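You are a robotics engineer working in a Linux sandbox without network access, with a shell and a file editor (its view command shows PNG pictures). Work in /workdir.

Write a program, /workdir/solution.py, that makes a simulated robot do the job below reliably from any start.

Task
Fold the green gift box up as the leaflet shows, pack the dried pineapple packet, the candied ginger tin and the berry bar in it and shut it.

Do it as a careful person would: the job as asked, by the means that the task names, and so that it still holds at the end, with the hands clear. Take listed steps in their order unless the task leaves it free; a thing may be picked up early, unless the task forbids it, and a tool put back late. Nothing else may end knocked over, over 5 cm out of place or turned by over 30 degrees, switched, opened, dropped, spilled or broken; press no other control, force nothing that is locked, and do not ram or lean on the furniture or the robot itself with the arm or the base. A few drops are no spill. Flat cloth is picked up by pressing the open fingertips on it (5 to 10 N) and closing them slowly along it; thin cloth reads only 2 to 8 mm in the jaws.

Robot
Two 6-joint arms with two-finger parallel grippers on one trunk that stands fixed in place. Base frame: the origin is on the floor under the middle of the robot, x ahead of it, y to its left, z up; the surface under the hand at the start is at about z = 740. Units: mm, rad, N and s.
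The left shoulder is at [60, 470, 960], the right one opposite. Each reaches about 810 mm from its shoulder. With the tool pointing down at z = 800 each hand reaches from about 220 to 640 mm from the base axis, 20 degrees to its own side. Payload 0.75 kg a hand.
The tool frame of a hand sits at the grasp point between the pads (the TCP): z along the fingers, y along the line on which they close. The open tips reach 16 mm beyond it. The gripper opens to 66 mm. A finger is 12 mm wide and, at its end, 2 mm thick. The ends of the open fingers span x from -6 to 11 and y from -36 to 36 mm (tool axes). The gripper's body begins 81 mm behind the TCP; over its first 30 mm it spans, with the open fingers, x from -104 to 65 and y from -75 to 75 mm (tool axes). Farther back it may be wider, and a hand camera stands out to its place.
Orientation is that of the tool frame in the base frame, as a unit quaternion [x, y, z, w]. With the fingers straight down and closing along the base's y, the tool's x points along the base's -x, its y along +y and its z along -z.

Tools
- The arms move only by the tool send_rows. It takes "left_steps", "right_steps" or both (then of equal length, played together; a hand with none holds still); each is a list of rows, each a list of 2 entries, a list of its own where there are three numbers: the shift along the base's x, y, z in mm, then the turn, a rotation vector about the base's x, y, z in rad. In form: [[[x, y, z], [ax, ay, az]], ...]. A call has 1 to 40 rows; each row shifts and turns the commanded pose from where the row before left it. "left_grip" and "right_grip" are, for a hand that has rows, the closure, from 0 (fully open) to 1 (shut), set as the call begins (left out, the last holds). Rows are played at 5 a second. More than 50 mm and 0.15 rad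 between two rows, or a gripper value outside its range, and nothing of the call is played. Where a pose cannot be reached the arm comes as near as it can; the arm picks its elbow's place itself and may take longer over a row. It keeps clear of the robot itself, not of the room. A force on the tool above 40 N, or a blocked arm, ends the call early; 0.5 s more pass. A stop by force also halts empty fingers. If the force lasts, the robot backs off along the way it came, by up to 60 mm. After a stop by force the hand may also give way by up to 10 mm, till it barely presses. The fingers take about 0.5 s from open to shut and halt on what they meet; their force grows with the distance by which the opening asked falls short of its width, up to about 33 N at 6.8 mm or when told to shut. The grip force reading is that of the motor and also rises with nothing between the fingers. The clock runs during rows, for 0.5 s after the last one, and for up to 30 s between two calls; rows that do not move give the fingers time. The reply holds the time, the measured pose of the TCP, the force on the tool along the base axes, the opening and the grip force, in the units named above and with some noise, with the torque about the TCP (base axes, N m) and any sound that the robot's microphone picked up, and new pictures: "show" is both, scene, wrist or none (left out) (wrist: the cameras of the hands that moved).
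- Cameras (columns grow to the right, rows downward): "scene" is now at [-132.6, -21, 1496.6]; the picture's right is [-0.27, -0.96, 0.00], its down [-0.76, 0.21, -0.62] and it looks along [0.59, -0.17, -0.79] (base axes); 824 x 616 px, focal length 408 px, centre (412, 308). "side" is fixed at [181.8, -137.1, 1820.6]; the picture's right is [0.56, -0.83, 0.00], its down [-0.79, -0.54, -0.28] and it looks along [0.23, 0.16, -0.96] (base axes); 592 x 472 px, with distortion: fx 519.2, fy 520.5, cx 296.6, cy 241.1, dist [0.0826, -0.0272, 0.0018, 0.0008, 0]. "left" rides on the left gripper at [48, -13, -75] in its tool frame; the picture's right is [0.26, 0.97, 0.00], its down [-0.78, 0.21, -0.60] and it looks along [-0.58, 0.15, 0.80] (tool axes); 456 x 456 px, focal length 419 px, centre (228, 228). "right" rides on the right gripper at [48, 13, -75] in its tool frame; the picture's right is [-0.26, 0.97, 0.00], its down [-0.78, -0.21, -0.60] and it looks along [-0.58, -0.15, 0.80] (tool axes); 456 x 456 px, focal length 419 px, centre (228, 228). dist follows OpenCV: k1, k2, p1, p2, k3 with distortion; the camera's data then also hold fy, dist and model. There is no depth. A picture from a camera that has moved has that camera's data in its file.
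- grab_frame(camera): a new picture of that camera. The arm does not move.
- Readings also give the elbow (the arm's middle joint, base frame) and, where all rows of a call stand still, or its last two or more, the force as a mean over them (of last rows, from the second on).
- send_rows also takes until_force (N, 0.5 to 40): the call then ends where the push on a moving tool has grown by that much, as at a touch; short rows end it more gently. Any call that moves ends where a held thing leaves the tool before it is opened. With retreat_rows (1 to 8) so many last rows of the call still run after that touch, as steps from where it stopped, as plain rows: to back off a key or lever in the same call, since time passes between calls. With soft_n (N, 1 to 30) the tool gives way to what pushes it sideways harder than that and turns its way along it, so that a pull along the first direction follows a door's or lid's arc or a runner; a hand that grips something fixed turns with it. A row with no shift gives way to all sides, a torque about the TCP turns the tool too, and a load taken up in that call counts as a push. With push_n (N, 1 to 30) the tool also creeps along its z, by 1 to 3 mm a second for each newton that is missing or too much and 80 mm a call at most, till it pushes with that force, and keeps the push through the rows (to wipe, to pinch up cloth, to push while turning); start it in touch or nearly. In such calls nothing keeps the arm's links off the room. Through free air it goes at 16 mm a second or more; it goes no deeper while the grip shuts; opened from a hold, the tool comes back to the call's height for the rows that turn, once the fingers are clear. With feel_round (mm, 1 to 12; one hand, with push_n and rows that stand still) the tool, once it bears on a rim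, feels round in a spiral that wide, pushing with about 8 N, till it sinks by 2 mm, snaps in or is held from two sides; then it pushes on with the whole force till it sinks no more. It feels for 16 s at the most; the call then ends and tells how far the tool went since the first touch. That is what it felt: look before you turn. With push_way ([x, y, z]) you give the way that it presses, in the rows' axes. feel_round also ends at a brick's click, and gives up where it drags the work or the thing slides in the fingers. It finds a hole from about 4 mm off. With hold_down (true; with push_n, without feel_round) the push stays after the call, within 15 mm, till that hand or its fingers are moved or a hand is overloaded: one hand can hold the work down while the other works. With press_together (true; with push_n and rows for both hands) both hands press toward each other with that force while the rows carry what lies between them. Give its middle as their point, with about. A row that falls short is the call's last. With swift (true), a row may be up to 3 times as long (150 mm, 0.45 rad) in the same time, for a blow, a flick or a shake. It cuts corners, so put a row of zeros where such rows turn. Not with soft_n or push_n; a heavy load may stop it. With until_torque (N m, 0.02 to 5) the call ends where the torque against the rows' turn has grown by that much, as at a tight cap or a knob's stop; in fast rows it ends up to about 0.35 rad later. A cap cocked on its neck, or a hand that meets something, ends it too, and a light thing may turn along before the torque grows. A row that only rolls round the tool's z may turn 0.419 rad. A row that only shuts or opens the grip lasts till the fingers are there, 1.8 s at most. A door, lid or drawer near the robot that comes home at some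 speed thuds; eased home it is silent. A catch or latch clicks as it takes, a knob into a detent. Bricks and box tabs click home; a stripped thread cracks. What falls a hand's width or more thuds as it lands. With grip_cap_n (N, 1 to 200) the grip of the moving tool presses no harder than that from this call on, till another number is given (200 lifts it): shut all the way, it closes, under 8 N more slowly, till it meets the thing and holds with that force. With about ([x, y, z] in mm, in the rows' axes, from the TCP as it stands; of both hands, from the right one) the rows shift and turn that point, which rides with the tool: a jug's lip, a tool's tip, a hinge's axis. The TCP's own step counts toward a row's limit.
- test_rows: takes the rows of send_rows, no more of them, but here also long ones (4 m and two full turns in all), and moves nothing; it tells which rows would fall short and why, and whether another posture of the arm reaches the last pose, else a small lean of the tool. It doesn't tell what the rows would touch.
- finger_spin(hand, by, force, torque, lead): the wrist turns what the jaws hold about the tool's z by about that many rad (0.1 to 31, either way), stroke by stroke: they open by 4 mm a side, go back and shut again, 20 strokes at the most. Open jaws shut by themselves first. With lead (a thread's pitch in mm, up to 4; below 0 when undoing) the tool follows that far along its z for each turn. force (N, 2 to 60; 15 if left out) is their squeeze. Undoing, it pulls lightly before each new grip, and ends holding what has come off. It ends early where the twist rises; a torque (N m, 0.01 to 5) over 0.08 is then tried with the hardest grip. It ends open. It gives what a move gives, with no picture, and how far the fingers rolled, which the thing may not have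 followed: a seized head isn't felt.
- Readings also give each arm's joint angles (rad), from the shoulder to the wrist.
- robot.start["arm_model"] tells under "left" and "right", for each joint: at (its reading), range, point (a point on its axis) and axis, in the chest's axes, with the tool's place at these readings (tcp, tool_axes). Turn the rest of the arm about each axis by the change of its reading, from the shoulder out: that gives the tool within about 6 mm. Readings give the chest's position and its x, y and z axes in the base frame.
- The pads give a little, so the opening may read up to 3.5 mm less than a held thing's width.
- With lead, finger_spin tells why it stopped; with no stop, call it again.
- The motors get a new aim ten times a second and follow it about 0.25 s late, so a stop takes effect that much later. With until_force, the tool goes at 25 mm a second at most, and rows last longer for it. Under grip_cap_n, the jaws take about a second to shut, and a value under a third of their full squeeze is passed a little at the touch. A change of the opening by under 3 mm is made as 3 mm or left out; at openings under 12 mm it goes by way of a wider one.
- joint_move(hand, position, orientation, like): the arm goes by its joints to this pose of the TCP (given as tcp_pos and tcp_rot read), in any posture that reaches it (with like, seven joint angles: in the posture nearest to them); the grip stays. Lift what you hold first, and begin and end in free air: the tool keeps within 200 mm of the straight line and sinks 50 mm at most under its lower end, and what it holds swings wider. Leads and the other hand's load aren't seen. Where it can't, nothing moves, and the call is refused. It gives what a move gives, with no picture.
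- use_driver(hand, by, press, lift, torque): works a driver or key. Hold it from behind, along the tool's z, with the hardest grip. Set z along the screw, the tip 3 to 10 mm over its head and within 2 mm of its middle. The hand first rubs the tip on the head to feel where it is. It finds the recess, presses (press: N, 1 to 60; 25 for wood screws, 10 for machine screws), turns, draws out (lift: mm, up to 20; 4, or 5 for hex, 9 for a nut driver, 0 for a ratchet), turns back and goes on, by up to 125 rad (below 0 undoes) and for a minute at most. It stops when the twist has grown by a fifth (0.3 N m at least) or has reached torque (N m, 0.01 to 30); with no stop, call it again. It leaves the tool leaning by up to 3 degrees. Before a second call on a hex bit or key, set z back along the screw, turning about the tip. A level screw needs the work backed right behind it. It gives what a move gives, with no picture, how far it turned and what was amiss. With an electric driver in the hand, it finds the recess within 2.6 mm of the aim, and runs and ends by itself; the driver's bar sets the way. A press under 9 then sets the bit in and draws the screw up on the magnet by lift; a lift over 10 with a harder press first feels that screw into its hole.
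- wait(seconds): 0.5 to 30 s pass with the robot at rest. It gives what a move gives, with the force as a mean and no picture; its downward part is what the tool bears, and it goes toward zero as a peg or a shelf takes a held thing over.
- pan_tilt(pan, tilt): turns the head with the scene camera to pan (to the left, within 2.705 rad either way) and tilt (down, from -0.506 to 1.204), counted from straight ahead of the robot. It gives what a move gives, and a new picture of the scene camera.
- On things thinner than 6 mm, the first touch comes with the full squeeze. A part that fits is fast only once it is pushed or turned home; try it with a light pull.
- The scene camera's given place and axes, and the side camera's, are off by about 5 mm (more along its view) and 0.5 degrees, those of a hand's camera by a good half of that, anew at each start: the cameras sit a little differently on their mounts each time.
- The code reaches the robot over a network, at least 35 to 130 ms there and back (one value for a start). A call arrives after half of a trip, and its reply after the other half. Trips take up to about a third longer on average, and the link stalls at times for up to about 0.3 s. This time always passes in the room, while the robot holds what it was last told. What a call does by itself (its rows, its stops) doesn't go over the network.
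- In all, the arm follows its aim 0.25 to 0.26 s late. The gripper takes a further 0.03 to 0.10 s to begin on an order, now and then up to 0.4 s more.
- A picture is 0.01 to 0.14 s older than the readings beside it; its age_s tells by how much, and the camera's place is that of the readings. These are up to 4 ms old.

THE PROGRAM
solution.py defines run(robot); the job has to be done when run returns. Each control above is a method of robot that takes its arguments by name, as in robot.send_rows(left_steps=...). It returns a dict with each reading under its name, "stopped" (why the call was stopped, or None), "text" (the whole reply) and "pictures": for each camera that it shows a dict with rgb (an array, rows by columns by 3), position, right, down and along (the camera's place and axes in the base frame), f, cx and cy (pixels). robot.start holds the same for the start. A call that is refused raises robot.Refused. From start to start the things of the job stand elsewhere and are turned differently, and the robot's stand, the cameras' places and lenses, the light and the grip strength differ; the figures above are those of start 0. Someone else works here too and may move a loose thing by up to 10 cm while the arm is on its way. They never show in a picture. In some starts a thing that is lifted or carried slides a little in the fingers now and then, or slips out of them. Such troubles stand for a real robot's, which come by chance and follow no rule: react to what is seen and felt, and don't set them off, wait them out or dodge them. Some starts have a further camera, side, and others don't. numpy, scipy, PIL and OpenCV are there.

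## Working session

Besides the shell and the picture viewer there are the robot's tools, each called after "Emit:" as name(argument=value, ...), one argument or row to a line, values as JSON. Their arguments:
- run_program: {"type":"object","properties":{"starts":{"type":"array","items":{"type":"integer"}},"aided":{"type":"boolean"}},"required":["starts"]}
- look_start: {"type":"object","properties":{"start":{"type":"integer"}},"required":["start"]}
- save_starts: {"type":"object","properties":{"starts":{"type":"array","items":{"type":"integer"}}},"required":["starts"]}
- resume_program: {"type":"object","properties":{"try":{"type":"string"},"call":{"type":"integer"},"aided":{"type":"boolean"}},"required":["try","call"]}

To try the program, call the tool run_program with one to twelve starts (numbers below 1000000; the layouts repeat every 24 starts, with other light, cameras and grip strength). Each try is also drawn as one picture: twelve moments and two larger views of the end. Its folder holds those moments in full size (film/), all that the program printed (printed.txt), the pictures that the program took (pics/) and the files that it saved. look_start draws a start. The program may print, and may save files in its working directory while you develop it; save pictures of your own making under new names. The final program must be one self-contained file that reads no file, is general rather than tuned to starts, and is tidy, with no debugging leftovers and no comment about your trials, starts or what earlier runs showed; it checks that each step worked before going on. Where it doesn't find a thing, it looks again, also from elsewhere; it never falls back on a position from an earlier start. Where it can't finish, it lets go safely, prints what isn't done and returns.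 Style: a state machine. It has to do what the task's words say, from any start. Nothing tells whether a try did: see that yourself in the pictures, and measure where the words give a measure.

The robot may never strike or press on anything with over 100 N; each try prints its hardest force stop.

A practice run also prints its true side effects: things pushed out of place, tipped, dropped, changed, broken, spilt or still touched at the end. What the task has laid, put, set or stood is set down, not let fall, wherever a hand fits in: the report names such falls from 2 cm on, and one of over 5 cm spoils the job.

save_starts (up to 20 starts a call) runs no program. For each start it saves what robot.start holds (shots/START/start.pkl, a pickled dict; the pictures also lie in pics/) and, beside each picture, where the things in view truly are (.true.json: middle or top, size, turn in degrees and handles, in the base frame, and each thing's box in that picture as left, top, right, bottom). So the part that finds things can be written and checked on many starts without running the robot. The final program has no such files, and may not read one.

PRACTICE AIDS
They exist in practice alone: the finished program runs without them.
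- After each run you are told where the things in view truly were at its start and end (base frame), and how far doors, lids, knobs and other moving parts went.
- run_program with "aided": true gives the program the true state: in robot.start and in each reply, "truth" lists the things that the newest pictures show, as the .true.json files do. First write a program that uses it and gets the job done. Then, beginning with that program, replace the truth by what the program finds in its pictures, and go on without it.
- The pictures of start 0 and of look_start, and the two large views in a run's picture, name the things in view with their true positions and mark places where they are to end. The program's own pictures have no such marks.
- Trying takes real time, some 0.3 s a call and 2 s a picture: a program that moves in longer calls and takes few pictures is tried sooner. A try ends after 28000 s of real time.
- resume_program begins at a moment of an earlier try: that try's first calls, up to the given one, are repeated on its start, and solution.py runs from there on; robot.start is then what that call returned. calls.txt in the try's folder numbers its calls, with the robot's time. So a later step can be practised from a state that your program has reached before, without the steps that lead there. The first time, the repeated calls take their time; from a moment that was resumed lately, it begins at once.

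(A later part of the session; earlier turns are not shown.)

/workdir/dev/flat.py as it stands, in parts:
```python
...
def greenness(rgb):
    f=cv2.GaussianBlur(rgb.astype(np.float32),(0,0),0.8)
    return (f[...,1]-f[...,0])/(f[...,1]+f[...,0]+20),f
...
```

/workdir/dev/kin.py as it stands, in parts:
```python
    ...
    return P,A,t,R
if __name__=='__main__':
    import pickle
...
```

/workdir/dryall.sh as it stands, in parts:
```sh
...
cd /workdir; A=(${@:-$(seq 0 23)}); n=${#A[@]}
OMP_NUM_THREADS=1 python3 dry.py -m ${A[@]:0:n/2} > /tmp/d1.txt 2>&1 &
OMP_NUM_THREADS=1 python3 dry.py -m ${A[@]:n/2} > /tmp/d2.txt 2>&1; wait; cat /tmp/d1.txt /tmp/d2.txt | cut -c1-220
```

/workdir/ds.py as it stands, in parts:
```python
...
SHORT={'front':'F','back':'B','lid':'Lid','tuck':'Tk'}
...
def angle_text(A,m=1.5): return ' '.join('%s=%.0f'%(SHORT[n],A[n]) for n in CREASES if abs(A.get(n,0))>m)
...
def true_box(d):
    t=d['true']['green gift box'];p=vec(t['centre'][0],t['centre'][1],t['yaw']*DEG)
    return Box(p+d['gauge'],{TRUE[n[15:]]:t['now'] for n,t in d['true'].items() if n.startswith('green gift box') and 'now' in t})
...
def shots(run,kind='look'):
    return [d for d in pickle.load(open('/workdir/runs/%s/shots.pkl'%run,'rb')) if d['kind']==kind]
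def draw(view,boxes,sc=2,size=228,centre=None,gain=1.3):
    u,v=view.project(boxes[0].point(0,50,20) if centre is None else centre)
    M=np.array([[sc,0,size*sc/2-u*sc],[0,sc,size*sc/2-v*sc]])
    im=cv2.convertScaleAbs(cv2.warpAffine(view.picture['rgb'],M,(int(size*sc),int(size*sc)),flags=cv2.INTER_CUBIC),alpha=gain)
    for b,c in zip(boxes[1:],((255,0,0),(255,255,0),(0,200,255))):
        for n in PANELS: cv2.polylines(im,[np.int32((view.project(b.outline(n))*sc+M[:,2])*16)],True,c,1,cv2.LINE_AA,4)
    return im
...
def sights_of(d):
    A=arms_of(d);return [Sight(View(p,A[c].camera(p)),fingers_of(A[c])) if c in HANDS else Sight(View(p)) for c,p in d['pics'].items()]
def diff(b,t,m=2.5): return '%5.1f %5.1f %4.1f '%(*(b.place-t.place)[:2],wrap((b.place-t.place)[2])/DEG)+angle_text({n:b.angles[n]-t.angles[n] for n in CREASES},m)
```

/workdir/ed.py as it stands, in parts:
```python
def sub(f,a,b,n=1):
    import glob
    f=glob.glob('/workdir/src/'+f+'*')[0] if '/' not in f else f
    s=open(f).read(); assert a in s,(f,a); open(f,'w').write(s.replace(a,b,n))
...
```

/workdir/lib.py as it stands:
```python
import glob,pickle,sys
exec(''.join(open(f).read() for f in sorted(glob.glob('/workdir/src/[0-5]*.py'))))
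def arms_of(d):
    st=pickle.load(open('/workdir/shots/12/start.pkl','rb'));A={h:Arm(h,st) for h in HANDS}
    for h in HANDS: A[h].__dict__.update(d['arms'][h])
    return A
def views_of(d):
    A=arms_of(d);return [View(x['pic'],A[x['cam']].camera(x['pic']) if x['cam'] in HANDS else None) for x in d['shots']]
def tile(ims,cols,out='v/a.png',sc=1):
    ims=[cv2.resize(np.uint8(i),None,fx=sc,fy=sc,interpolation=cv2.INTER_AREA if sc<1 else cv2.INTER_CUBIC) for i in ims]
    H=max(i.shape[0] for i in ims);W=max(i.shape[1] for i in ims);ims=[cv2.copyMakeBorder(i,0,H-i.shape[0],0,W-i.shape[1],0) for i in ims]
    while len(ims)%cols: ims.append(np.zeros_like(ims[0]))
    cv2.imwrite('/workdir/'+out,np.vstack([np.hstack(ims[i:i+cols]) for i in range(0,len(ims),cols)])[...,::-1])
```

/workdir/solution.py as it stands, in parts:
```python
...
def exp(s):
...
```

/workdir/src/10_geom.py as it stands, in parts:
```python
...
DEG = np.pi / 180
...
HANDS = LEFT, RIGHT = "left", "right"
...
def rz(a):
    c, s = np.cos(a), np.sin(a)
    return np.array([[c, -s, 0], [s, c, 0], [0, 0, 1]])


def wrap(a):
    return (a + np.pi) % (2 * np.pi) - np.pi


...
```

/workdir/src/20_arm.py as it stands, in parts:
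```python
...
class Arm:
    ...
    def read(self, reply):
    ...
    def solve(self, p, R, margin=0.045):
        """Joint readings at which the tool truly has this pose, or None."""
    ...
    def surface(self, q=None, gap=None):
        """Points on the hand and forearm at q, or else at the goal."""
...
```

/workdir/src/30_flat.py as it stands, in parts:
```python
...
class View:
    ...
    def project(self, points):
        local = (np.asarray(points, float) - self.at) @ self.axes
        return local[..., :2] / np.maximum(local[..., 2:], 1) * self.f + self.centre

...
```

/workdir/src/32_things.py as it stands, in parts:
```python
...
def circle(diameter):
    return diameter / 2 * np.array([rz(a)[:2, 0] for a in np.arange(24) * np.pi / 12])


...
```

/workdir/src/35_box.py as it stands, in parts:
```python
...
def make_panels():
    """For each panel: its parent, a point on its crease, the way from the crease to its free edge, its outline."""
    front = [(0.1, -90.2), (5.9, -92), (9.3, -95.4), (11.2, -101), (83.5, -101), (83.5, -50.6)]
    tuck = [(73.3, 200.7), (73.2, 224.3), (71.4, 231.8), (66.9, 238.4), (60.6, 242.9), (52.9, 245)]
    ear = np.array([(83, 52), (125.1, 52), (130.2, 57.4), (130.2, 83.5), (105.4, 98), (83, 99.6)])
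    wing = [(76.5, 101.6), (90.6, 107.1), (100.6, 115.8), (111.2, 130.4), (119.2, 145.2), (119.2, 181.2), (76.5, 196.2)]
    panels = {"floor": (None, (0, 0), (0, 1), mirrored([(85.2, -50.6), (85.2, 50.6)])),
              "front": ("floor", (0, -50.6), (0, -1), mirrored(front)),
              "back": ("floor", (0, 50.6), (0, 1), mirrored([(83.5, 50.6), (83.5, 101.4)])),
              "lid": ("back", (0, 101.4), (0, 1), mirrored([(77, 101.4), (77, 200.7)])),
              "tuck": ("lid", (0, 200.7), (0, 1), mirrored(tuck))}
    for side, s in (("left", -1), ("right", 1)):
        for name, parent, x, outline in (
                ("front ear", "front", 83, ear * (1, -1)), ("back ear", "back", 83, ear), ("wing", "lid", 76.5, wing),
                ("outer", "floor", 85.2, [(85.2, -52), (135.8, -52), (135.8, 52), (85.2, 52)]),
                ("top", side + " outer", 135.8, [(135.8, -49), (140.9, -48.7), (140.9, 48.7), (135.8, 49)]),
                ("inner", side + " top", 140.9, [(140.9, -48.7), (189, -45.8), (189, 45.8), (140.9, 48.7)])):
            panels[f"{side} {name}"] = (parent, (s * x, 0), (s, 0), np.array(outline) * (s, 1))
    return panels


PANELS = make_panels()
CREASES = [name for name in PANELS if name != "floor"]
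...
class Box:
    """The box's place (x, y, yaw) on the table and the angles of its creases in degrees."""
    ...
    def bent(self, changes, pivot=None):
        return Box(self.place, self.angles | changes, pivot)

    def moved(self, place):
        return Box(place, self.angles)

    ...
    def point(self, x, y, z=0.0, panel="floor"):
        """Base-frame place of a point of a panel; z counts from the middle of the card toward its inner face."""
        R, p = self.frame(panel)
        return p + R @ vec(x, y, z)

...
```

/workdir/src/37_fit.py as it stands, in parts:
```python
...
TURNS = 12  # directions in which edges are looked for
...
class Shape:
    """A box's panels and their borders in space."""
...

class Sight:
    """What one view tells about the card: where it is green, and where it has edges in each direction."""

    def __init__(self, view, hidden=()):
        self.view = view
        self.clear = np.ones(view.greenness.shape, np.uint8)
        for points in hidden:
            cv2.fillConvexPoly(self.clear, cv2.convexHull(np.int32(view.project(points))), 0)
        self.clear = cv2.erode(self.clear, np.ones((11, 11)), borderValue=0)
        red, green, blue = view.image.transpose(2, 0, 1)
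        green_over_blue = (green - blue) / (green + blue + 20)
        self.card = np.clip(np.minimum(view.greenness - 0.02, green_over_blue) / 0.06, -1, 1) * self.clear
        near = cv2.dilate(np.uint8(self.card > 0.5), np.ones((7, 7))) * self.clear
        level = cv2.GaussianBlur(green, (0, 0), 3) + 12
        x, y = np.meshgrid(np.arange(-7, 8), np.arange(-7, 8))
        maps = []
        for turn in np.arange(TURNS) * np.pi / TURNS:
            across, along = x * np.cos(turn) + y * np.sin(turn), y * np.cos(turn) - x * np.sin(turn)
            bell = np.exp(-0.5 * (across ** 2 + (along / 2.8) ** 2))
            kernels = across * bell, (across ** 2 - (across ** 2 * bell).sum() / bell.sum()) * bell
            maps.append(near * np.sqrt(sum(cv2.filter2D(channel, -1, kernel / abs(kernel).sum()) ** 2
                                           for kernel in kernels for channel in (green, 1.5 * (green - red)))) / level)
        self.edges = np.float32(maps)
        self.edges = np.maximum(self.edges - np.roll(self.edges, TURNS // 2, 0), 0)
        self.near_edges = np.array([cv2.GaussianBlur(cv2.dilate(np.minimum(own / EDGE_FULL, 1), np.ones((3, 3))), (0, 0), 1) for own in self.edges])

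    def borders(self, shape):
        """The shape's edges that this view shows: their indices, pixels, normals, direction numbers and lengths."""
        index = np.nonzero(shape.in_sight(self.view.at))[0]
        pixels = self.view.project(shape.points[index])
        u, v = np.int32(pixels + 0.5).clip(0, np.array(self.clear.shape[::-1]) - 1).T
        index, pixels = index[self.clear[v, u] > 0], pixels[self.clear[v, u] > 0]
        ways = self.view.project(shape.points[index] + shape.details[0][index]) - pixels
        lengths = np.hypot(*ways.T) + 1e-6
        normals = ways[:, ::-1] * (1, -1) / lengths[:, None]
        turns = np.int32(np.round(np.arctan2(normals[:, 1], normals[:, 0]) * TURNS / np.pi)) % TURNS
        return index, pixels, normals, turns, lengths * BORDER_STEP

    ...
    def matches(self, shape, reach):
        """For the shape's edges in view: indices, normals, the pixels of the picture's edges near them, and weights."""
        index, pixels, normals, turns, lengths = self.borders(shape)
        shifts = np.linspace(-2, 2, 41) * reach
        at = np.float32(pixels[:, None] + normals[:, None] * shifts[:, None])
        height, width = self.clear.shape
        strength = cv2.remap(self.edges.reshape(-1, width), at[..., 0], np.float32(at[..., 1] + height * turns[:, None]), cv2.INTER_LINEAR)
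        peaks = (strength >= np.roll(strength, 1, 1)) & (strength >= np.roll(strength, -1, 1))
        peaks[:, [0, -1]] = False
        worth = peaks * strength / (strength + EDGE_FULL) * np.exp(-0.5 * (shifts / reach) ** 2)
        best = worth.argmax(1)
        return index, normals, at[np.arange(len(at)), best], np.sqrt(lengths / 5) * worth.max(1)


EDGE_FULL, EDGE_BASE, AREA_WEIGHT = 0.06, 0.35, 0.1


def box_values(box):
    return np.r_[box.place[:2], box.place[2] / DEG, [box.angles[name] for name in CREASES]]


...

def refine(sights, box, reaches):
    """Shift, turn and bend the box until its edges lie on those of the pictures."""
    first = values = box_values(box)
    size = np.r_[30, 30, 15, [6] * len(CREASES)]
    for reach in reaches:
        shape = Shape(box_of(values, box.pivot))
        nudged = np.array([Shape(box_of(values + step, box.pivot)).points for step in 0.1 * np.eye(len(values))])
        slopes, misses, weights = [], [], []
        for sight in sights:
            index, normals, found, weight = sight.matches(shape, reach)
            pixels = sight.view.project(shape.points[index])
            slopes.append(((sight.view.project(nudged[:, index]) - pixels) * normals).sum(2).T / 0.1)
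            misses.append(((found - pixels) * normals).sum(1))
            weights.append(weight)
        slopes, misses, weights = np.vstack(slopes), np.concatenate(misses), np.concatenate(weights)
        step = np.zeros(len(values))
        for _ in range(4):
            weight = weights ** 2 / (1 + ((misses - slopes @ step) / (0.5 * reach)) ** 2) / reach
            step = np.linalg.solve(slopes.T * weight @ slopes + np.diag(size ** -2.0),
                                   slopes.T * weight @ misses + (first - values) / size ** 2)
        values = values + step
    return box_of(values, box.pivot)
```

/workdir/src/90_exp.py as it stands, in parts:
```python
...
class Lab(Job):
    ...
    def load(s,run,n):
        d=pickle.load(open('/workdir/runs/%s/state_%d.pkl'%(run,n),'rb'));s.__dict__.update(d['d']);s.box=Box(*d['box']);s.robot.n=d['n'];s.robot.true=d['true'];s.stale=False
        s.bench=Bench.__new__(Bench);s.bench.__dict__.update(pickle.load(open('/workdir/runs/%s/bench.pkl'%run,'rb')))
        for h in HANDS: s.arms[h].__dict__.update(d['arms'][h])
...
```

View /workdir/v/a.png

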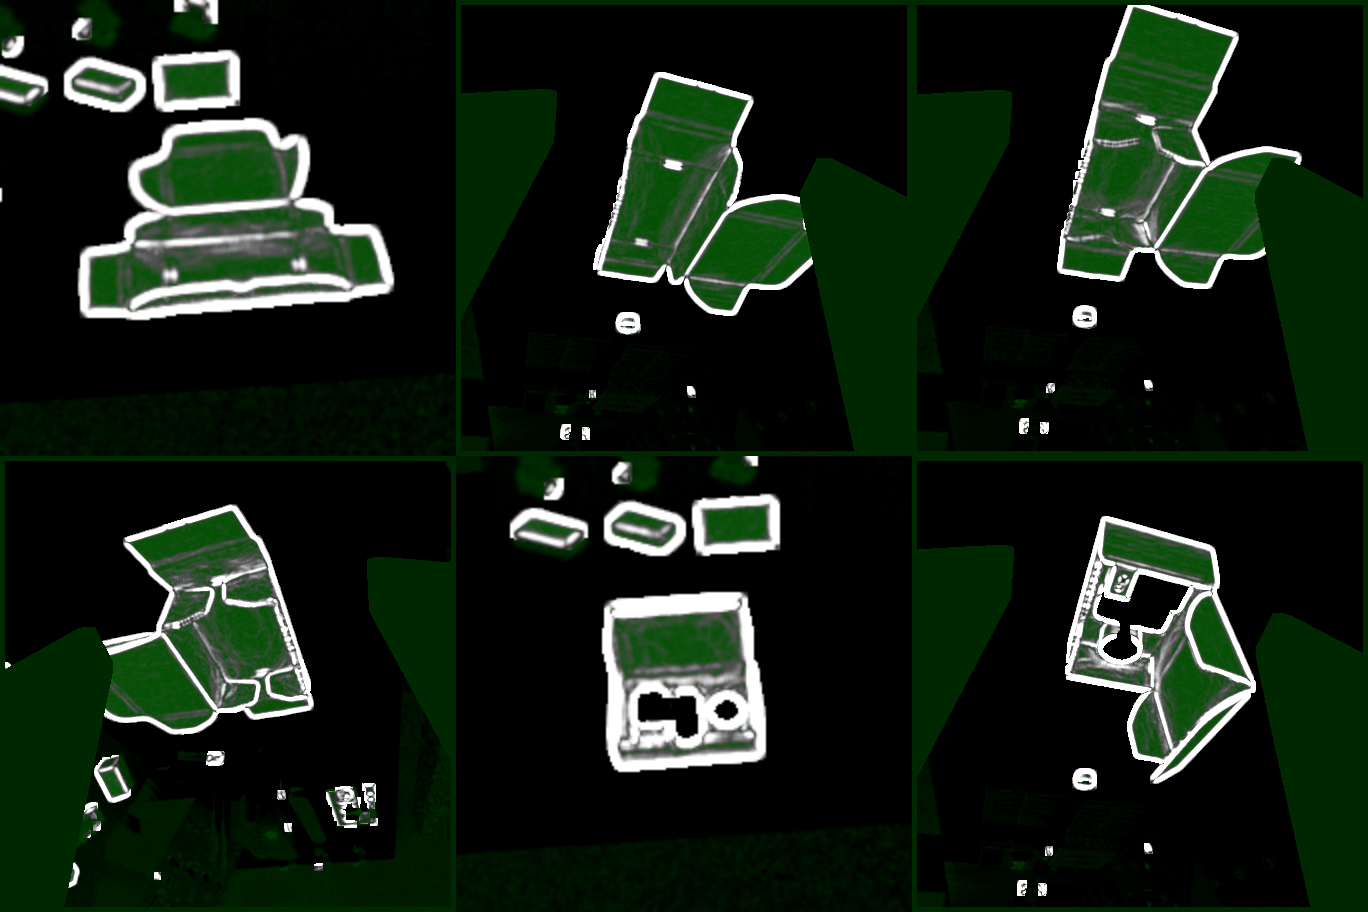

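```bash
cd /workdir && python3 - <<'E'
exec(open('/workdir/ds.py').read())
S=shots('078_start5');ims=[]
for i in (5,):
    d=S[i];t=true_box(d);G=sights_of(d);print(d['gauge'],d['true']['green gift box'])
    b=refine(G,Box(*d['guess']),(6,5,4,3,2,2,1.5,1.5));b2=refine(G,t,(2,2,1.5,1.5));print(diff(b,t),'|',diff(b2,t))
    for x in (t,b):
      for k,g in enumerate(G): ims.append(draw(g.view,[t,x],3,200) if k==0 else draw(g.view,[t,x],1.7,600/1.7))
tile(ims,3)
E
```

```text
[ 8.8  -0.97 -0.  ] {'name': 'green gift box', 'centre': [375.0, -72.0, 741.0], 'size': [171.0, 102.0, 2.0], 'yaw': -88.0, 'tilt': 0, 'foot_top_z': [740.0, 742.0]}
 -0.2   0.9 -1.1 F=-6 Tk=3 lFE=4 rFE=5 rW=-6 rO=3 rI=-3 |  -0.1   0.7 -0.9 Tk=3
```

View /workdir/v/a.png

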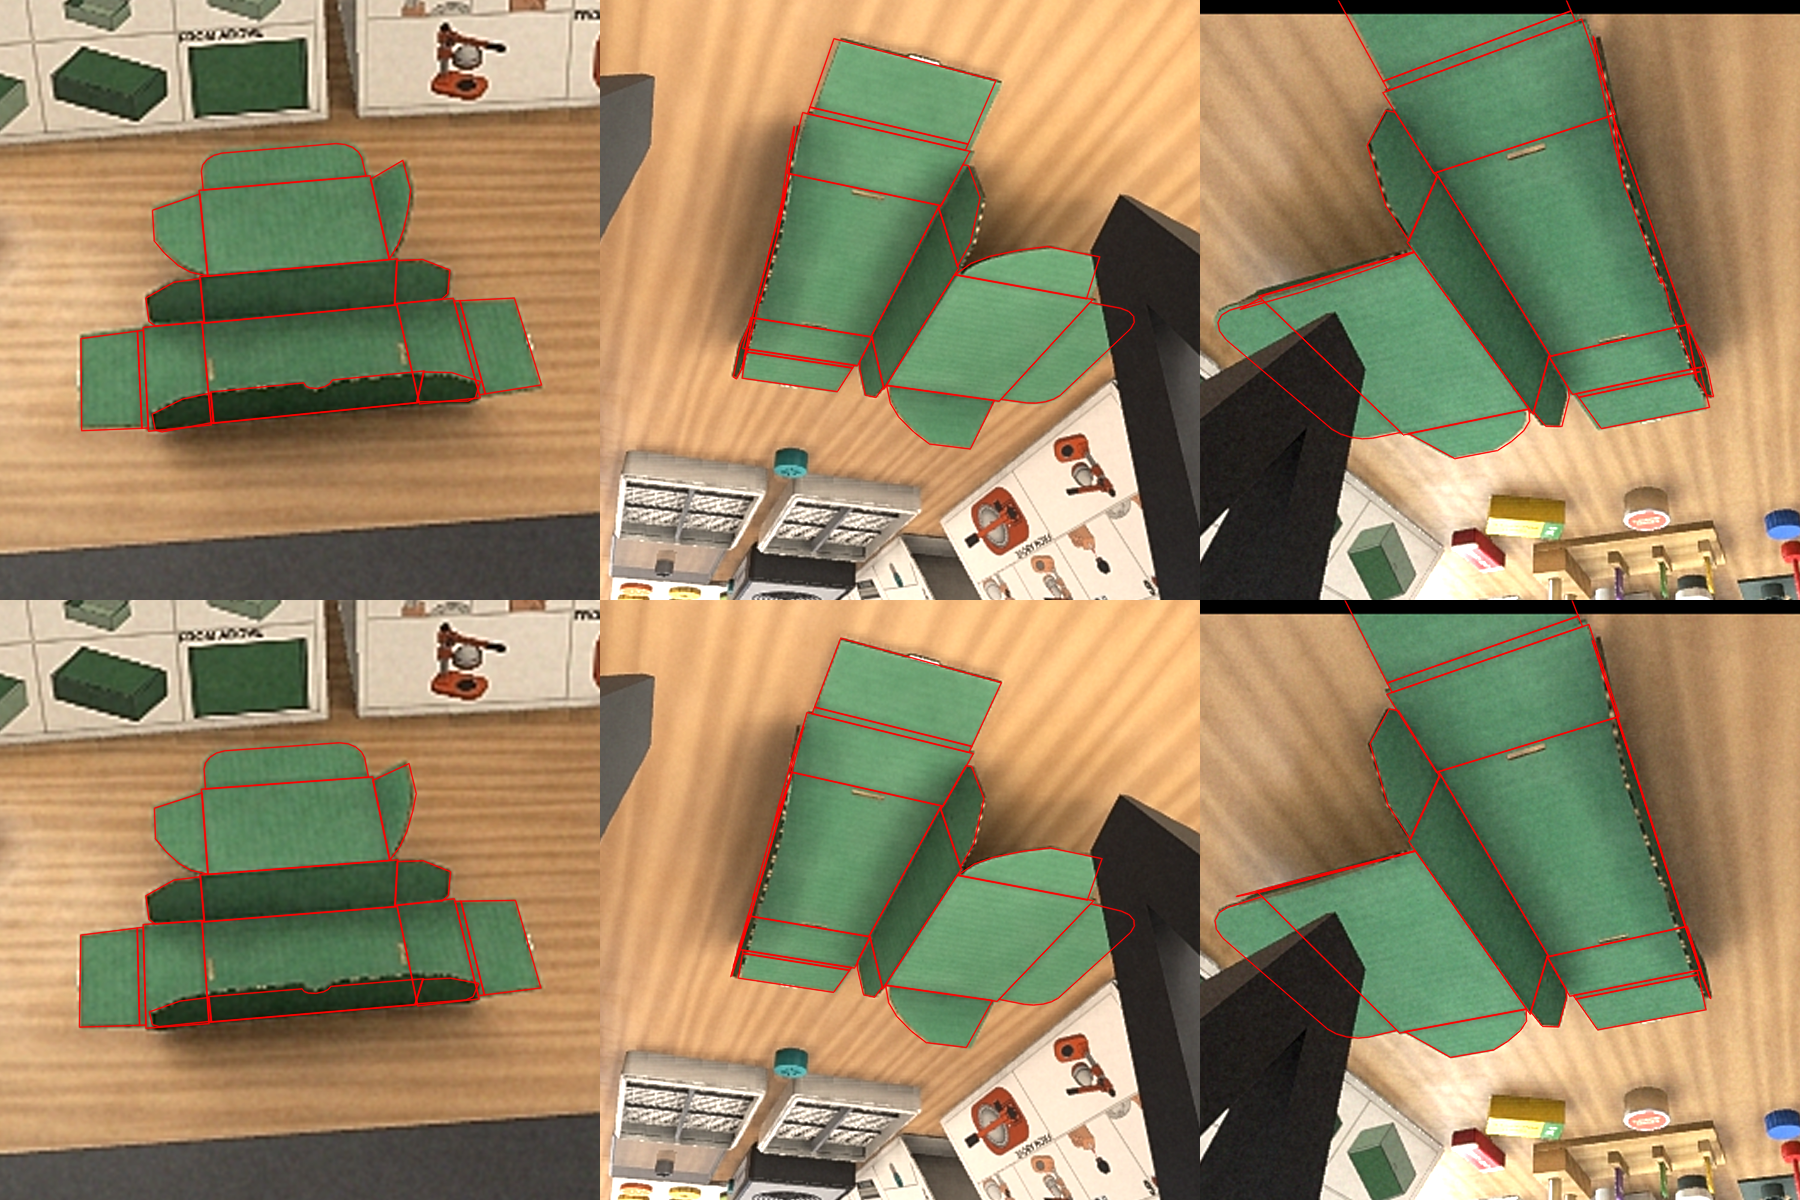

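```bash
cd /workdir && cat ed.py && python3 - <<'E'
exec(open('/workdir/ds.py').read())
R='073_start0 073_start12 073_start7 076_start12 076_start2 076_start9 077_start2 078_start22 078_start5 078_start9 079_start0 079_start18 079_start3 079_start9 083_start0'.split()
for r in R:
    S=shots(r)
    for i,d in enumerate(S):
        b=true_box(d);g=Box(*d['guess']);t=d['true']['green gift box']
        big={n:b.angles[n]-g.angles[n] for n in CREASES}
        if t['tilt']>1 or np.linalg.norm((b.place-g.place)[:2])>12 or abs(wrap((b.place-g.place)[2]))>7*DEG or (max(map(abs,big.values()))>25 and 'scoop' not in d['step']):
            print(r,i,d['step'],'tilt',t['tilt'],t['centre'][2],'|',angle_text(b.angles) if t['tilt']>1 else '','| miss',diff(b,g,12))
E
```

```text
def sub(f,a,b,n=1):
    import glob
    f=glob.glob('/workdir/src/'+f+'*')[0] if '/' not in f else f
    s=open(f).read(); assert a in s,(f,a); open(f,'w').write(s.replace(a,b,n))
def redef(f,name,text):
    """replace a method or function by name"""
    import glob,re
    f=glob.glob('/workdir/src/'+f+'*')[0];L=open(f).read().split('\n')
    i=next(k for k,l in enumerate(L) if re.match(r'\s*def %s\('%name,l));ind=len(L[i])-len(L[i].lstrip())
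    j=next((k for k in range(i+1,len(L)) if L[k].strip() and len(L[k])-len(L[k].lstrip())<=ind),len(L))
    while not L[j-1].strip(): j-=1
    new=text.strip('\n').split('\n') if text.strip() else []
    if not new and j<len(L) and not L[j].strip(): j+=1
    open(f,'w').write('\n'.join(L[:i]+new+L[j:]))
073_start0 4 raise_back  tilt 0 741.0 |  | miss  -9.0   2.0 -7.0 B=-64 Lid=98
073_start12 6 raise_back  tilt 11 751.0 | F=27 B=27 Lid=-21 rW=73 | miss  -8.0  -1.0 -6.0 B=-53 Lid=59
073_start7 4 raise_back  tilt 0 741.0 |  | miss  -7.0   0.0 -6.0 B=-61 Lid=100
076_start12 5 raise_back  tilt 0 741.0 |  | miss -11.0   1.0 -6.0 B=-56 Lid=78
076_start12 29 shut_lid  tilt 0 741.0 |  | miss   0.0   0.0  0.0 Lid=-56 Tk=-30
076_start2 4 raise_back  tilt 18 757.0 | F=26 B=18 rW=50 | miss -10.0  -1.0 -7.0 B=-62 Lid=80
076_start2 5 raise_back  tilt 0 741.0 |  | miss -15.0   2.0 -8.0 B=-57 Lid=79
076_start2 7 drag_blank  tilt 0 741.0 |  | miss -11.3   4.8 -4.7 
076_start9 5 raise_back  tilt 8 748.0 | F=19 B=8 Lid=9 rW=74 | miss -42.0  14.0 -4.0 B=-72 Lid=89
076_start9 6 drag_blank  tilt 9 749.0 | F=19 B=9 Lid=9 rW=74 | miss  -7.8   9.1 -1.3 
076_start9 7 raise_back  tilt 12 752.0 | F=19 B=12 rW=73 | miss -50.0  14.0 -3.0 B=-68 Lid=80
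076_start9 8 drag_blank  tilt 10 750.0 | F=19 B=11 rW=73 | miss  -3.8   7.1 -0.3 
076_start9 9 raise_back  tilt 14 753.0 | F=19 B=18 Lid=-6 rW=77 | miss -47.0  10.0 -3.0 B=-62 Lid=74
076_start9 10 drag_blank  tilt 10 750.0 | F=19 B=16 Lid=-8 rW=76 | miss  -6.8   8.1 -0.3 
076_start9 11 raise_back  tilt 9 749.0 | F=18 B=20 Lid=-16 rW=76 | miss -52.0   8.0 -1.0 B=-60 Lid=64
076_start9 12 drag_blank  tilt 6 746.0 | F=18 B=19 Lid=-17 rW=76 | miss  -7.2   3.9  2.4 
076_start9 13 drag_blank  tilt 6 746.0 | F=18 B=19 Lid=-18 rW=76 | miss  -9.8   8.1  2.7 
076_start9 14 raise_back  tilt 11 751.0 | F=18 B=23 Lid=-16 rW=73 | miss -67.0  -5.0  5.0 B=-57 Lid=64
076_start9 15 drag_blank  tilt 9 749.0 | F=18 B=22 Lid=-17 rW=73 | miss -11.5   3.0  3.6 
076_start9 16 drag_blank  tilt 9 749.0 | F=18 B=22 Lid=-17 rW=73 | miss -13.4   3.9  3.3 
076_start9 17 drag_blank  tilt 8 748.0 | F=18 B=22 Lid=-18 rW=73 | miss -12.5   4.1  4.7 
078_start22 5 raise_front  tilt 0 741.0 |  | miss  29.0  -3.0 14.0 F=-37
078_start22 6 raise_front  tilt 0 741.0 |  | miss  29.0   3.0 14.0 F=-34
078_start5 25 shut_lid  tilt 0 741.0 |  | miss   0.0   0.0  0.0 Lid=-57 Tk=-30 rT=12 rI=-12
078_start9 12 fold_side right tilt 0 741.0 |  | miss   2.0  -3.0  1.0 B=-13 rO=-39 rT=-50 rI=-27
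078_start9 13 free_hands  tilt 0 741.0 |  | miss   7.0   5.0  2.0 B=-13 rO=-39 rT=-42
078_start9 14 free_hands  tilt 0 741.0 |  | miss  12.0   5.0  1.0 B=-13 rO=-39 rT=-42
078_start9 16 free_hands  tilt 0 741.0 |  | miss  11.0   2.0  1.0 B=-13 rO=-39 rT=-42
078_start9 17 free_hands  tilt 0 741.0 |  | miss  15.0  -4.0  4.0 B=-13 rO=-39 rT=-42
078_start9 19 free_hands  tilt 0 741.0 |  | miss  11.0  -2.0  3.0 B=-13 rO=-39 rT=-42
079_start0 11 fold_side right tilt 0 741.0 |  | miss  -3.0  -4.0 -2.0 B=-14 rO=-39 rT=-47 rI=-24
079_start0 12 fold_side right tilt 0 741.0 |  | miss  -2.0  -2.0 -4.0 B=-14 rO=-38 rT=-58 rI=-18
079_start0 14 fold_side right tilt 0 741.0 |  | miss  -2.0  -2.0 -1.0 B=-14 rO=-38 rT=-62 rI=-17
079_start0 15 fold_side right tilt 0 741.0 |  | miss  -2.0  -2.0 -2.0 B=-14 rO=-37 rT=-62 rI=-16
079_start0 16 free_hands  tilt 25 783.0 | F=84 B=75 Lid=-82 lFE=88 lBE=88 lO=2 rFE=88 rBE=89 rW=55 rO=88 rT=33 rI=76 | miss -89.0 -261.0 71.0 rT=-47
079_start0 17 shift_by_front  tilt 0 741.0 |  | miss  -5.7  13.3  3.2 rO=-39 rT=-14
079_start0 18 fold_side right tilt 0 741.0 |  | miss  -2.0  -4.0 -3.0 B=-14 rO=-37 rT=-62 rI=-16
079_start0 19 fold_side right tilt 0 741.0 |  | miss   1.0  -3.0  0.0 B=-14 rO=-37 rT=-62 rI=-16
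079_start0 20 fold_side right tilt 0 741.0 |  | miss  -5.0  -2.0 -5.0 B=-14 rO=-37 rT=-62 rI=-16
079_start0 21 fold_side right tilt 0 741.0 |  | miss  -2.0  -2.0 -2.0 B=-14 rO=-37 rT=-63 rI=-16
079_start0 22 fold_side right tilt 0 741.0 |  | miss  -4.0  -2.0 -2.0 B=-14 rO=-37 rT=-62 rI=-16
079_start0 24 fold_side right tilt 0 741.0 |  | miss  -2.0  -3.0 -2.0 B=-14 rO=-37 rT=-62 rI=-16
079_start0 25 fold_side right tilt 0 741.0 |  | miss   0.0  -1.0 -2.0 B=-14 rO=-37 rT=-63 rI=-16
079_start0 26 fold_side right tilt 0 741.0 |  | miss  -1.0  -3.0 -1.0 B=-14 rO=-37 rT=-62 rI=-16
079_start0 27 fold_side right tilt 0 741.0 |  | miss  -1.0   0.0 -1.0 B=-14 rO=-37 rT=-62 rI=-16
079_start0 28 fold_side right tilt 0 741.0 |  | miss  -3.0   1.0 -3.0 B=-14 rO=-37 rT=-62 rI=-16
079_start3 13 fold_side right tilt 0 741.0 |  | miss   3.0  -4.0  1.0 B=-14 rO=-80 rT=-88 rI=-92
079_start3 28 shut_lid  tilt 0 741.0 |  | miss  -1.0   1.0  0.0 Lid=-57 Tk=-30
079_start9 14 fold_side left tilt 0 741.0 |  | miss -12.0  -6.0 -4.0 lO=-72 lT=-89 lI=-92
079_start9 15 fold_side left tilt 0 741.0 |  | miss -10.0  -9.0 -4.0 lO=-72 lT=-89 lI=-93
079_start9 17 fold_side left tilt 0 741.0 |  | miss   2.0  -4.0 -1.0 lO=-72 lT=-90 lI=-94
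079_start9 18 fold_side left tilt 0 741.0 |  | miss  -3.0  -4.0 -5.0 lO=-75 lT=-89 lI=-93
083_start0 0 fold_side right tilt 0 741.0 |  | miss  -1.0  -4.0 -1.0 B=-13 rO=-39 rT=-29 rI=-60
083_start0 3 fold_side left tilt 0 741.0 |  | miss   2.0  -9.0  3.0 lO=-39 lT=-29 lI=-46
```

```bash
cd /workdir && python3 - <<'E'
exec(open('/workdir/ed.py').read())
sub('35','''"floor": (None, (0, 0), (0, 1),''','''"floor": (None, (0, 50.6), (0, 1),''')
s=open('src/37_fit.py').read()
a=s.index('class Sight:');b=s.index('    def borders(self, shape)')
s=s[:a]+'''class Sight:
    """What one view tells about the card: where it is green, and where it has edges in each direction."""

    def __init__(self, view, hidden=()):
        self.view = view
        self.clear = np.ones(view.greenness.shape, np.uint8)
        for points in hidden:
            cv2.fillConvexPoly(self.clear, cv2.convexHull(np.int32(view.project(points))), 0)
        self.clear = cv2.erode(self.clear, np.ones((11, 11)), borderValue=0)
        red, green, blue = cv2.split(view.image)
        self.card = np.clip(np.minimum(view.greenness - 0.02, (green - blue) / (green + blue + 20)) / 0.06, -1, 1) * self.clear
        gain = cv2.dilate(np.uint8(self.card > 0.5), np.ones((7, 7))) * self.clear / (cv2.GaussianBlur(green, (0, 0), 3) + 12)
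        y, x = np.float32(np.mgrid[-5:6, -5:6])
        rows, columns = np.float32(np.indices(green.shape))
        self.edges, self.near_edges = np.zeros((2, TURNS, *green.shape), np.float32)
        for k in range(TURNS):
            c, s = np.float32((np.cos(k * np.pi / TURNS), np.sin(k * np.pi / TURNS)))
            kernel = (x * c + y * s) * np.exp(-((x * c + y * s) / 1.1) ** 2 - ((y * c - x * s) / 3.6) ** 2)
            self.edges[k] = gain * cv2.magnitude(*(cv2.filter2D(channel, -1, kernel / abs(kernel).sum())
                                                   for channel in (green, 1.5 * (green - red))))
            beside = np.maximum(*(cv2.warpAffine(self.edges[k], np.array([[1, 0, d * c], [0, 1, d * s]]), green.shape[::-1])
                                  for d in (-1, 1)))
            ridge = (self.edges[k] > beside) * self.edges[k]
            self.near_edges[k] = cv2.GaussianBlur(cv2.dilate(ridge / (ridge + EDGE_HALF), np.ones((3, 3))), (0, 0), 1.2)
        self.near_edges -= 0.5 * np.roll(self.near_edges, TURNS // 2, 0)

'''+s[b:]
s=s.replace("        rows, columns = np.float32(np.indices(green.shape))\n","")
s=s.replace("strength + EDGE_FULL","strength + 2 * EDGE_HALF").replace("EDGE_FULL, EDGE_BASE, AREA_WEIGHT = 0.06, 0.35, 0.1","EDGE_HALF, EDGE_BASE, AREA_WEIGHT = 0.03, 0.25, 0.06")
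a=s.index('def box_values')
s=s[:a]+'''def refine(sights, box, reaches):
    """Shift, turn and bend the box until its edges lie on those of the pictures."""
    def shape_at(values):
        return Shape(Box(values[:3] * (1, 1, DEG), dict(zip(PANELS, values[3:]))))

    first = values = np.r_[box.place / (1, 1, DEG), [box.angles[name] for name in PANELS]]
    size = np.r_[30, 30, 15, 5 if box.angles["floor"] > 2 else 1e-3, [ANGLE_SIZE] * len(CREASES)]
    for reach in reaches:
        shape = shape_at(values)
        nudged = np.array([shape_at(values + step).points for step in 0.1 * np.eye(len(values))])
        slopes, misses, weights = [], [], []
        for sight in sights:
            index, normals, found, weight = sight.matches(shape, reach)
            pixels = sight.view.project(shape.points[index])
            slopes.append(((sight.view.project(nudged[:, index]) - pixels) * normals).sum(2).T / 0.1)
            misses.append(((found - pixels) * normals).sum(1))
            weights.append(weight)
        slopes, misses, weights = np.vstack(slopes), np.concatenate(misses), np.concatenate(weights)
        step = np.zeros(len(values))
        for _ in range(4):
            weight = weights ** 2 / (1 + ((misses - slopes @ step) / (0.5 * reach)) ** 2) / reach
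            step = np.linalg.solve(slopes.T * weight @ slopes + np.diag(size ** -2.0),
                                   slopes.T * weight @ misses + (first - values) / size ** 2)
        values = values + step
    return shape_at(values).box


ANGLE_SIZE = 4


def slid(sights, box, shift, turn):
    """The box at the place, within a shift and a turn of its own, where it covers the most green."""
    points = (box.surface()[::16] - np.r_[box.place[:2], 0]) @ rz(box.place[2])
    shifts = np.mgrid[-shift:shift + 1:shift / 8, -shift:shift + 1:shift / 8, 0:1].reshape(3, -1).T + np.r_[box.place[:2], 0]
    cards, best = [cv2.GaussianBlur(sight.card, (0, 0), 3) for sight in sights], (-np.inf, None)
    for yaw in box.place[2] + np.arange(-turn, turn + 1, 8) * DEG:
        scores = 0
        for sight, card in zip(sights, cards):
            pixels = np.float32(sight.view.project(shifts[:, None] + points @ rz(yaw).T))
            scores += cv2.remap(card, pixels[..., 0], pixels[..., 1], cv2.INTER_NEAREST).sum(1)
        if scores.max() > best[0]:
            best = scores.max(), np.r_[shifts[scores.argmax(), :2], yaw]
    return box.moved(best[1])


def other_bends(box):
    """Lists of changes to crease angles, each list one way in which the box may be bent otherwise."""
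    def sweep(name, low, high, step):
        return [{name: angle} for angle in range(low, high, step)]

    def keeping_lid(angle):
        return {"back": angle, "lid": box.angles["lid"] + box.angles["back"] - angle}

    yield lambda box: [{"back": angle, "lid": box.angles["lid"] + box.angles["back"] - angle} for angle in range(0, 111, 3)]
    yield lambda box: sweep("back", 0, 111, 3)
    yield lambda box: [{"floor": tilt, "back": box.angles["back"] + tilt - box.angles["floor"]} for tilt in range(0, 30, 3)
                       if box.angles["back"] < 40]
    yield lambda box: sweep("front", 0, 120, 3)
    yield lambda box: sweep("lid", -100, 96, 2)
    yield lambda box: sweep("tuck", -30, 125, 5)
    for side in HANDS:
        yield lambda box: sweep(side + " wing", -10, 125, 4)
        yield lambda box: sweep(side + " outer", 0, 96, 2)
        yield lambda box: [{side + " top": turn / 2, side + " inner": turn / 2} for turn in range(0, 181, 5)]
        for wall in ("back", "front"):
            yield lambda box: sweep(f"{side} {wall} ear", -20, 125, 5) * int(box.angles[side + " outer"] < 70)


def fit_box(sights, guesses):
    """The box that explains the pictures best, found by bending one crease after another from each guess."""
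    def score(box):
        shape = Shape(box)
        surprise = sum(min(abs(box.angles[name] - guess.angles[name]) for guess in guesses + [Box(box.place)]
                           if guess in guesses) > 10 for name in PANELS)
        return sum(sight.score(shape) for sight in sights) - 6 * surprise

    starts = guesses + [slid(sights, guess, 80, 24) for guess in guesses]
    box = max((refine(sights, start, (8, 6, 4, 3, 2)) for start in starts), key=score)
    best = score(box)
    for _ in range(4):
        before = best
        for changes in other_bends(box):
            other = max((box.bent(change) for change in changes(box)), key=score, default=box)
            if max(abs(other.angles[name] - box.angles[name]) for name in PANELS) > 3:
                other = refine(sights, other, (4, 3, 2) if score(other) > best else (2,))
                if score(other) > best + 1:
                    box, best = other, score(other)
        if best < before + 30:
            break
    return refine(sights, box, (2, 1.5, 1.5))
'''
open('src/37_fit.py','w').write(s)
E
cat > ev.py <<'E'
import os;os.environ['OMP_NUM_THREADS']='1';os.environ['OPENBLAS_NUM_THREADS']='1'
exec(open('/workdir/ds.py').read())
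import time
from multiprocessing import Pool
cv2.setNumThreads(1)
def before_of(S,i): return Box(*S[i]['before']) if 'before' in S[i] else (lambda t:Box(t.place,{n:a*(abs(a)>1.5) for n,a in t.angles.items()}))(true_box(S[max(i-1,0)]))
def merged(b): 
    A=dict(b.angles)
    for h in HANDS: A[h+' inner']+=A[h+' top'];A[h+' top']=0
    return Box(b.place,A)
def one(r):
    r,idx=r if isinstance(r,tuple) else (r,None)
    S=shots(r);out=[]
    for i,d in enumerate(S):
        if idx and i not in idx: continue
        t0=time.time();G=sights_of(d);t=true_box(d);b=fit_box(G,[Box(*d['guess']),before_of(S,i)]);dt=time.time()-t0
        tr=refine(G,t,(2,2,1.5));sc=lambda b:sum(g.score(Shape(b)) for g in G)
        out.append(dict(r=r,i=i,step=d['step'],b=(b.place,b.angles),t=(t.place,t.angles),dt=dt,ds=sc(b)-sc(tr),q=[g.agreement(Shape(b)) for g in G] if hasattr(Sight,'agreement') else 0,tilt=d['true']['green gift box']['tilt']))
    return out
def report(O,m=5):
    E=[]
    for o in O:
        b,t=merged(Box(*o['b'])),merged(Box(*o['t']));e=np.r_[(b.place-t.place)[:2],wrap((b.place-t.place)[2])/DEG,[b.angles[n]-t.angles[n] for n in CREASES]];E.append(e)
        if np.hypot(*e[:2])>3 or abs(e[2])>1.6 or abs(e[3:]).max()>m or b.angles['floor']>2: print(o['r'],o['i'],o['step'][:22],'ds %.0f'%o['ds'],'tilt %d/%.0f'%(o['tilt'],b.angles['floor']),diff(b,t,m-1),np.round(o['q'],2))
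    E=np.array(E);print(len(O),'time %.1f'%np.mean([o['dt'] for o in O]),'p90',dict(zip(['x','y','yaw']+[SHORT[n] for n in CREASES],np.percentile(abs(E),90,axis=0).round(1).tolist())))
if __name__=='__main__':
    R=[(a.split(':')[0],eval(a.split(':')[1]+',')) if ':' in a else a for a in sys.argv[1:]]
    with Pool(2) as p: O=sum(p.map(one,R,1),[])
    pickle.dump(O,open('/tmp/ev.pkl','wb'));report(O)
E
time python3 ev.py 078_start5 076_start12
```

```text
078_start5 14 fold_side left ds 20 tilt 0/-0   0.0  -0.0 -0.9 lFE=-8 lBE=-7 rI=-40 0
078_start5 16 pack pineapple packet ds 5 tilt 0/0  -0.0   0.2  0.1 lI=6 0
078_start5 17 pack ginger tin ds 16 tilt 0/-0   0.1   0.3 -0.0 lI=6 0
078_start5 18 draw_nearer berry bar ds 9 tilt 0/0   0.5   0.6 -0.1 lI=7 0
078_start5 20 shift_by_wall lid ds 23 tilt 0/-0   1.2   0.8 -0.6 Tk=4 lI=-19 rI=-12 0
078_start5 21 raise_lid  ds 43 tilt 0/-0   1.4   0.9 -0.5 lFE=-5 lI=-19 0
078_start5 22 fold_wing right ds 58 tilt 0/-0   0.9   0.6  0.0 lI=-36 0
078_start5 23 fold_wing left ds 26 tilt 0/-0   0.9   1.6 -0.0 lI=-19 0
078_start5 24 fold_tuck  ds 7 tilt 0/-0   1.1   0.9 -0.2 lFE=-4 lI=-19 rI=-22 0
078_start5 25 shut_lid  ds 37 tilt 0/-0   0.6   1.0 -0.3 lI=-18 rI=13 0
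076_start12 5 raise_back  ds -9 tilt 0/0  -0.3  -0.6  0.2 Tk=6 0
076_start12 15 fold_side right ds 40 tilt 0/-0   0.1  -0.3  0.3 lI=-4 rFE=-7 rI=-43 0
076_start12 16 crease_side left ds 21 tilt 0/0  -0.5  -1.6 -0.1 lI=-5 rI=-43 0
076_start12 17 fold_side left ds 18 tilt 0/0   0.0  -1.1  0.5 lFE=-6 lBE=-5 rI=-43 0
076_start12 20 pack pineapple packet ds -14 tilt 0/0  -0.6  -0.2  1.1 lI=8 0
076_start12 21 pack ginger tin ds 0 tilt 0/-0  -0.4  -0.3  1.0 lI=8 0
076_start12 22 free_hands  ds 12 tilt 0/-0  -0.6  -0.0  1.0 lI=8 0
076_start12 24 shift_by_wall lid ds 70 tilt 0/-0   0.8  -0.6  0.6 lI=-34 rI=-47 0
076_start12 25 raise_lid  ds 31 tilt 0/-0   0.8   0.2 -0.0 lI=-34 0
076_start12 26 fold_wing right ds 58 tilt 0/-0   0.1   0.1  0.2 lI=-34 rI=-47 0
076_start12 27 fold_wing left ds 22 tilt 0/-0   0.4   0.2  0.1 lI=-35 0
076_start12 28 fold_tuck  ds 54 tilt 0/0   0.8   0.8  0.1 lI=-34 0
076_start12 29 shut_lid  ds 27 tilt 0/-0   0.4   0.3  0.0 lI=-34 rFE=-7 rO=5 rI=-5 0
076_start12 30 shut_lid  ds 107 tilt 0/-0   0.7   1.2  0.8 Tk=-4 lW=33 lI=-34 rI=12 0
58 time 2.5 p90 {'x': 0.9, 'y': 1.1, 'yaw': 0.9, 'F': 1.8, 'B': 1.7, 'Lid': 1.8, 'Tk': 3.8, 'lFE': 2.5, 'lBE': 1.2, 'lW': 1.5, 'lO': 2.2, 'lT': 0.0, 'lI': 33.8, 'rFE': 1.6, 'rBE': 1.2, 'rW': 3.4, 'rO': 2.1, 'rT': 0.0, 'rI': 27.5}
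real	1m18.672s
user	2m23.826s
sys	0m2.078s
```

```bash
cd /workdir && cat > show.py <<'E'
exec(open('/workdir/ds.py').read())
O=pickle.load(open('/tmp/ev.pkl','rb'));ims=[]
def draw_seen(g,b,centre,sc,size):
    im=draw(g.view,[centre],sc,size,centre=centre.point(0,10,25),gain=1.8);u,v=g.view.project(centre.point(0,10,25))
    if b is not None:
        idx,px,_,turns,_=g.borders(Shape(b));uu,vv=np.int32(px+.5).T
        for p,e in zip(px,g.near_edges[turns,vv,uu]): cv2.circle(im,tuple(np.int32(((p-(u,v))*sc+size*sc/2)*16)),24,(255,255,0) if e>EDGE_BASE else (255,0,0),-1,cv2.LINE_AA,4)
    return im
for a in sys.argv[1:]:
    r,i=a.split(':');o=next(o for o in O if o['r']==r and o['i']==int(i));d=shots(r)[int(i)];G=sights_of(d);t=true_box(d);print(a,angle_text(o['b'][1]))
    ims+=[draw_seen(g,Box(*o['b']),t,*((4,125) if k==0 else (2,250))) for k,g in enumerate(G)]
tile(ims,3)
E
python3 show.py 076_start12:15 076_start12:24 076_start12:30
```

```text
076_start12:15 F=89 B=90 Lid=-84 Tk=4 lFE=89 lBE=89 lO=3 lT=-2 lI=-2 rFE=83 rBE=89 rW=74 rO=88 rT=66 rI=70
076_start12:24 F=92 B=89 Lid=-83 Tk=3 lFE=89 lBE=89 lO=89 lT=73 lI=73 rFE=90 rBE=90 rW=73 rO=87 rT=63 rI=69
076_start12:30 F=91 B=90 Lid=93 Tk=84 lFE=89 lBE=89 lW=122 lO=89 lT=73 lI=72 rFE=87 rBE=93 rW=87 rO=87 rT=102 rI=90
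```

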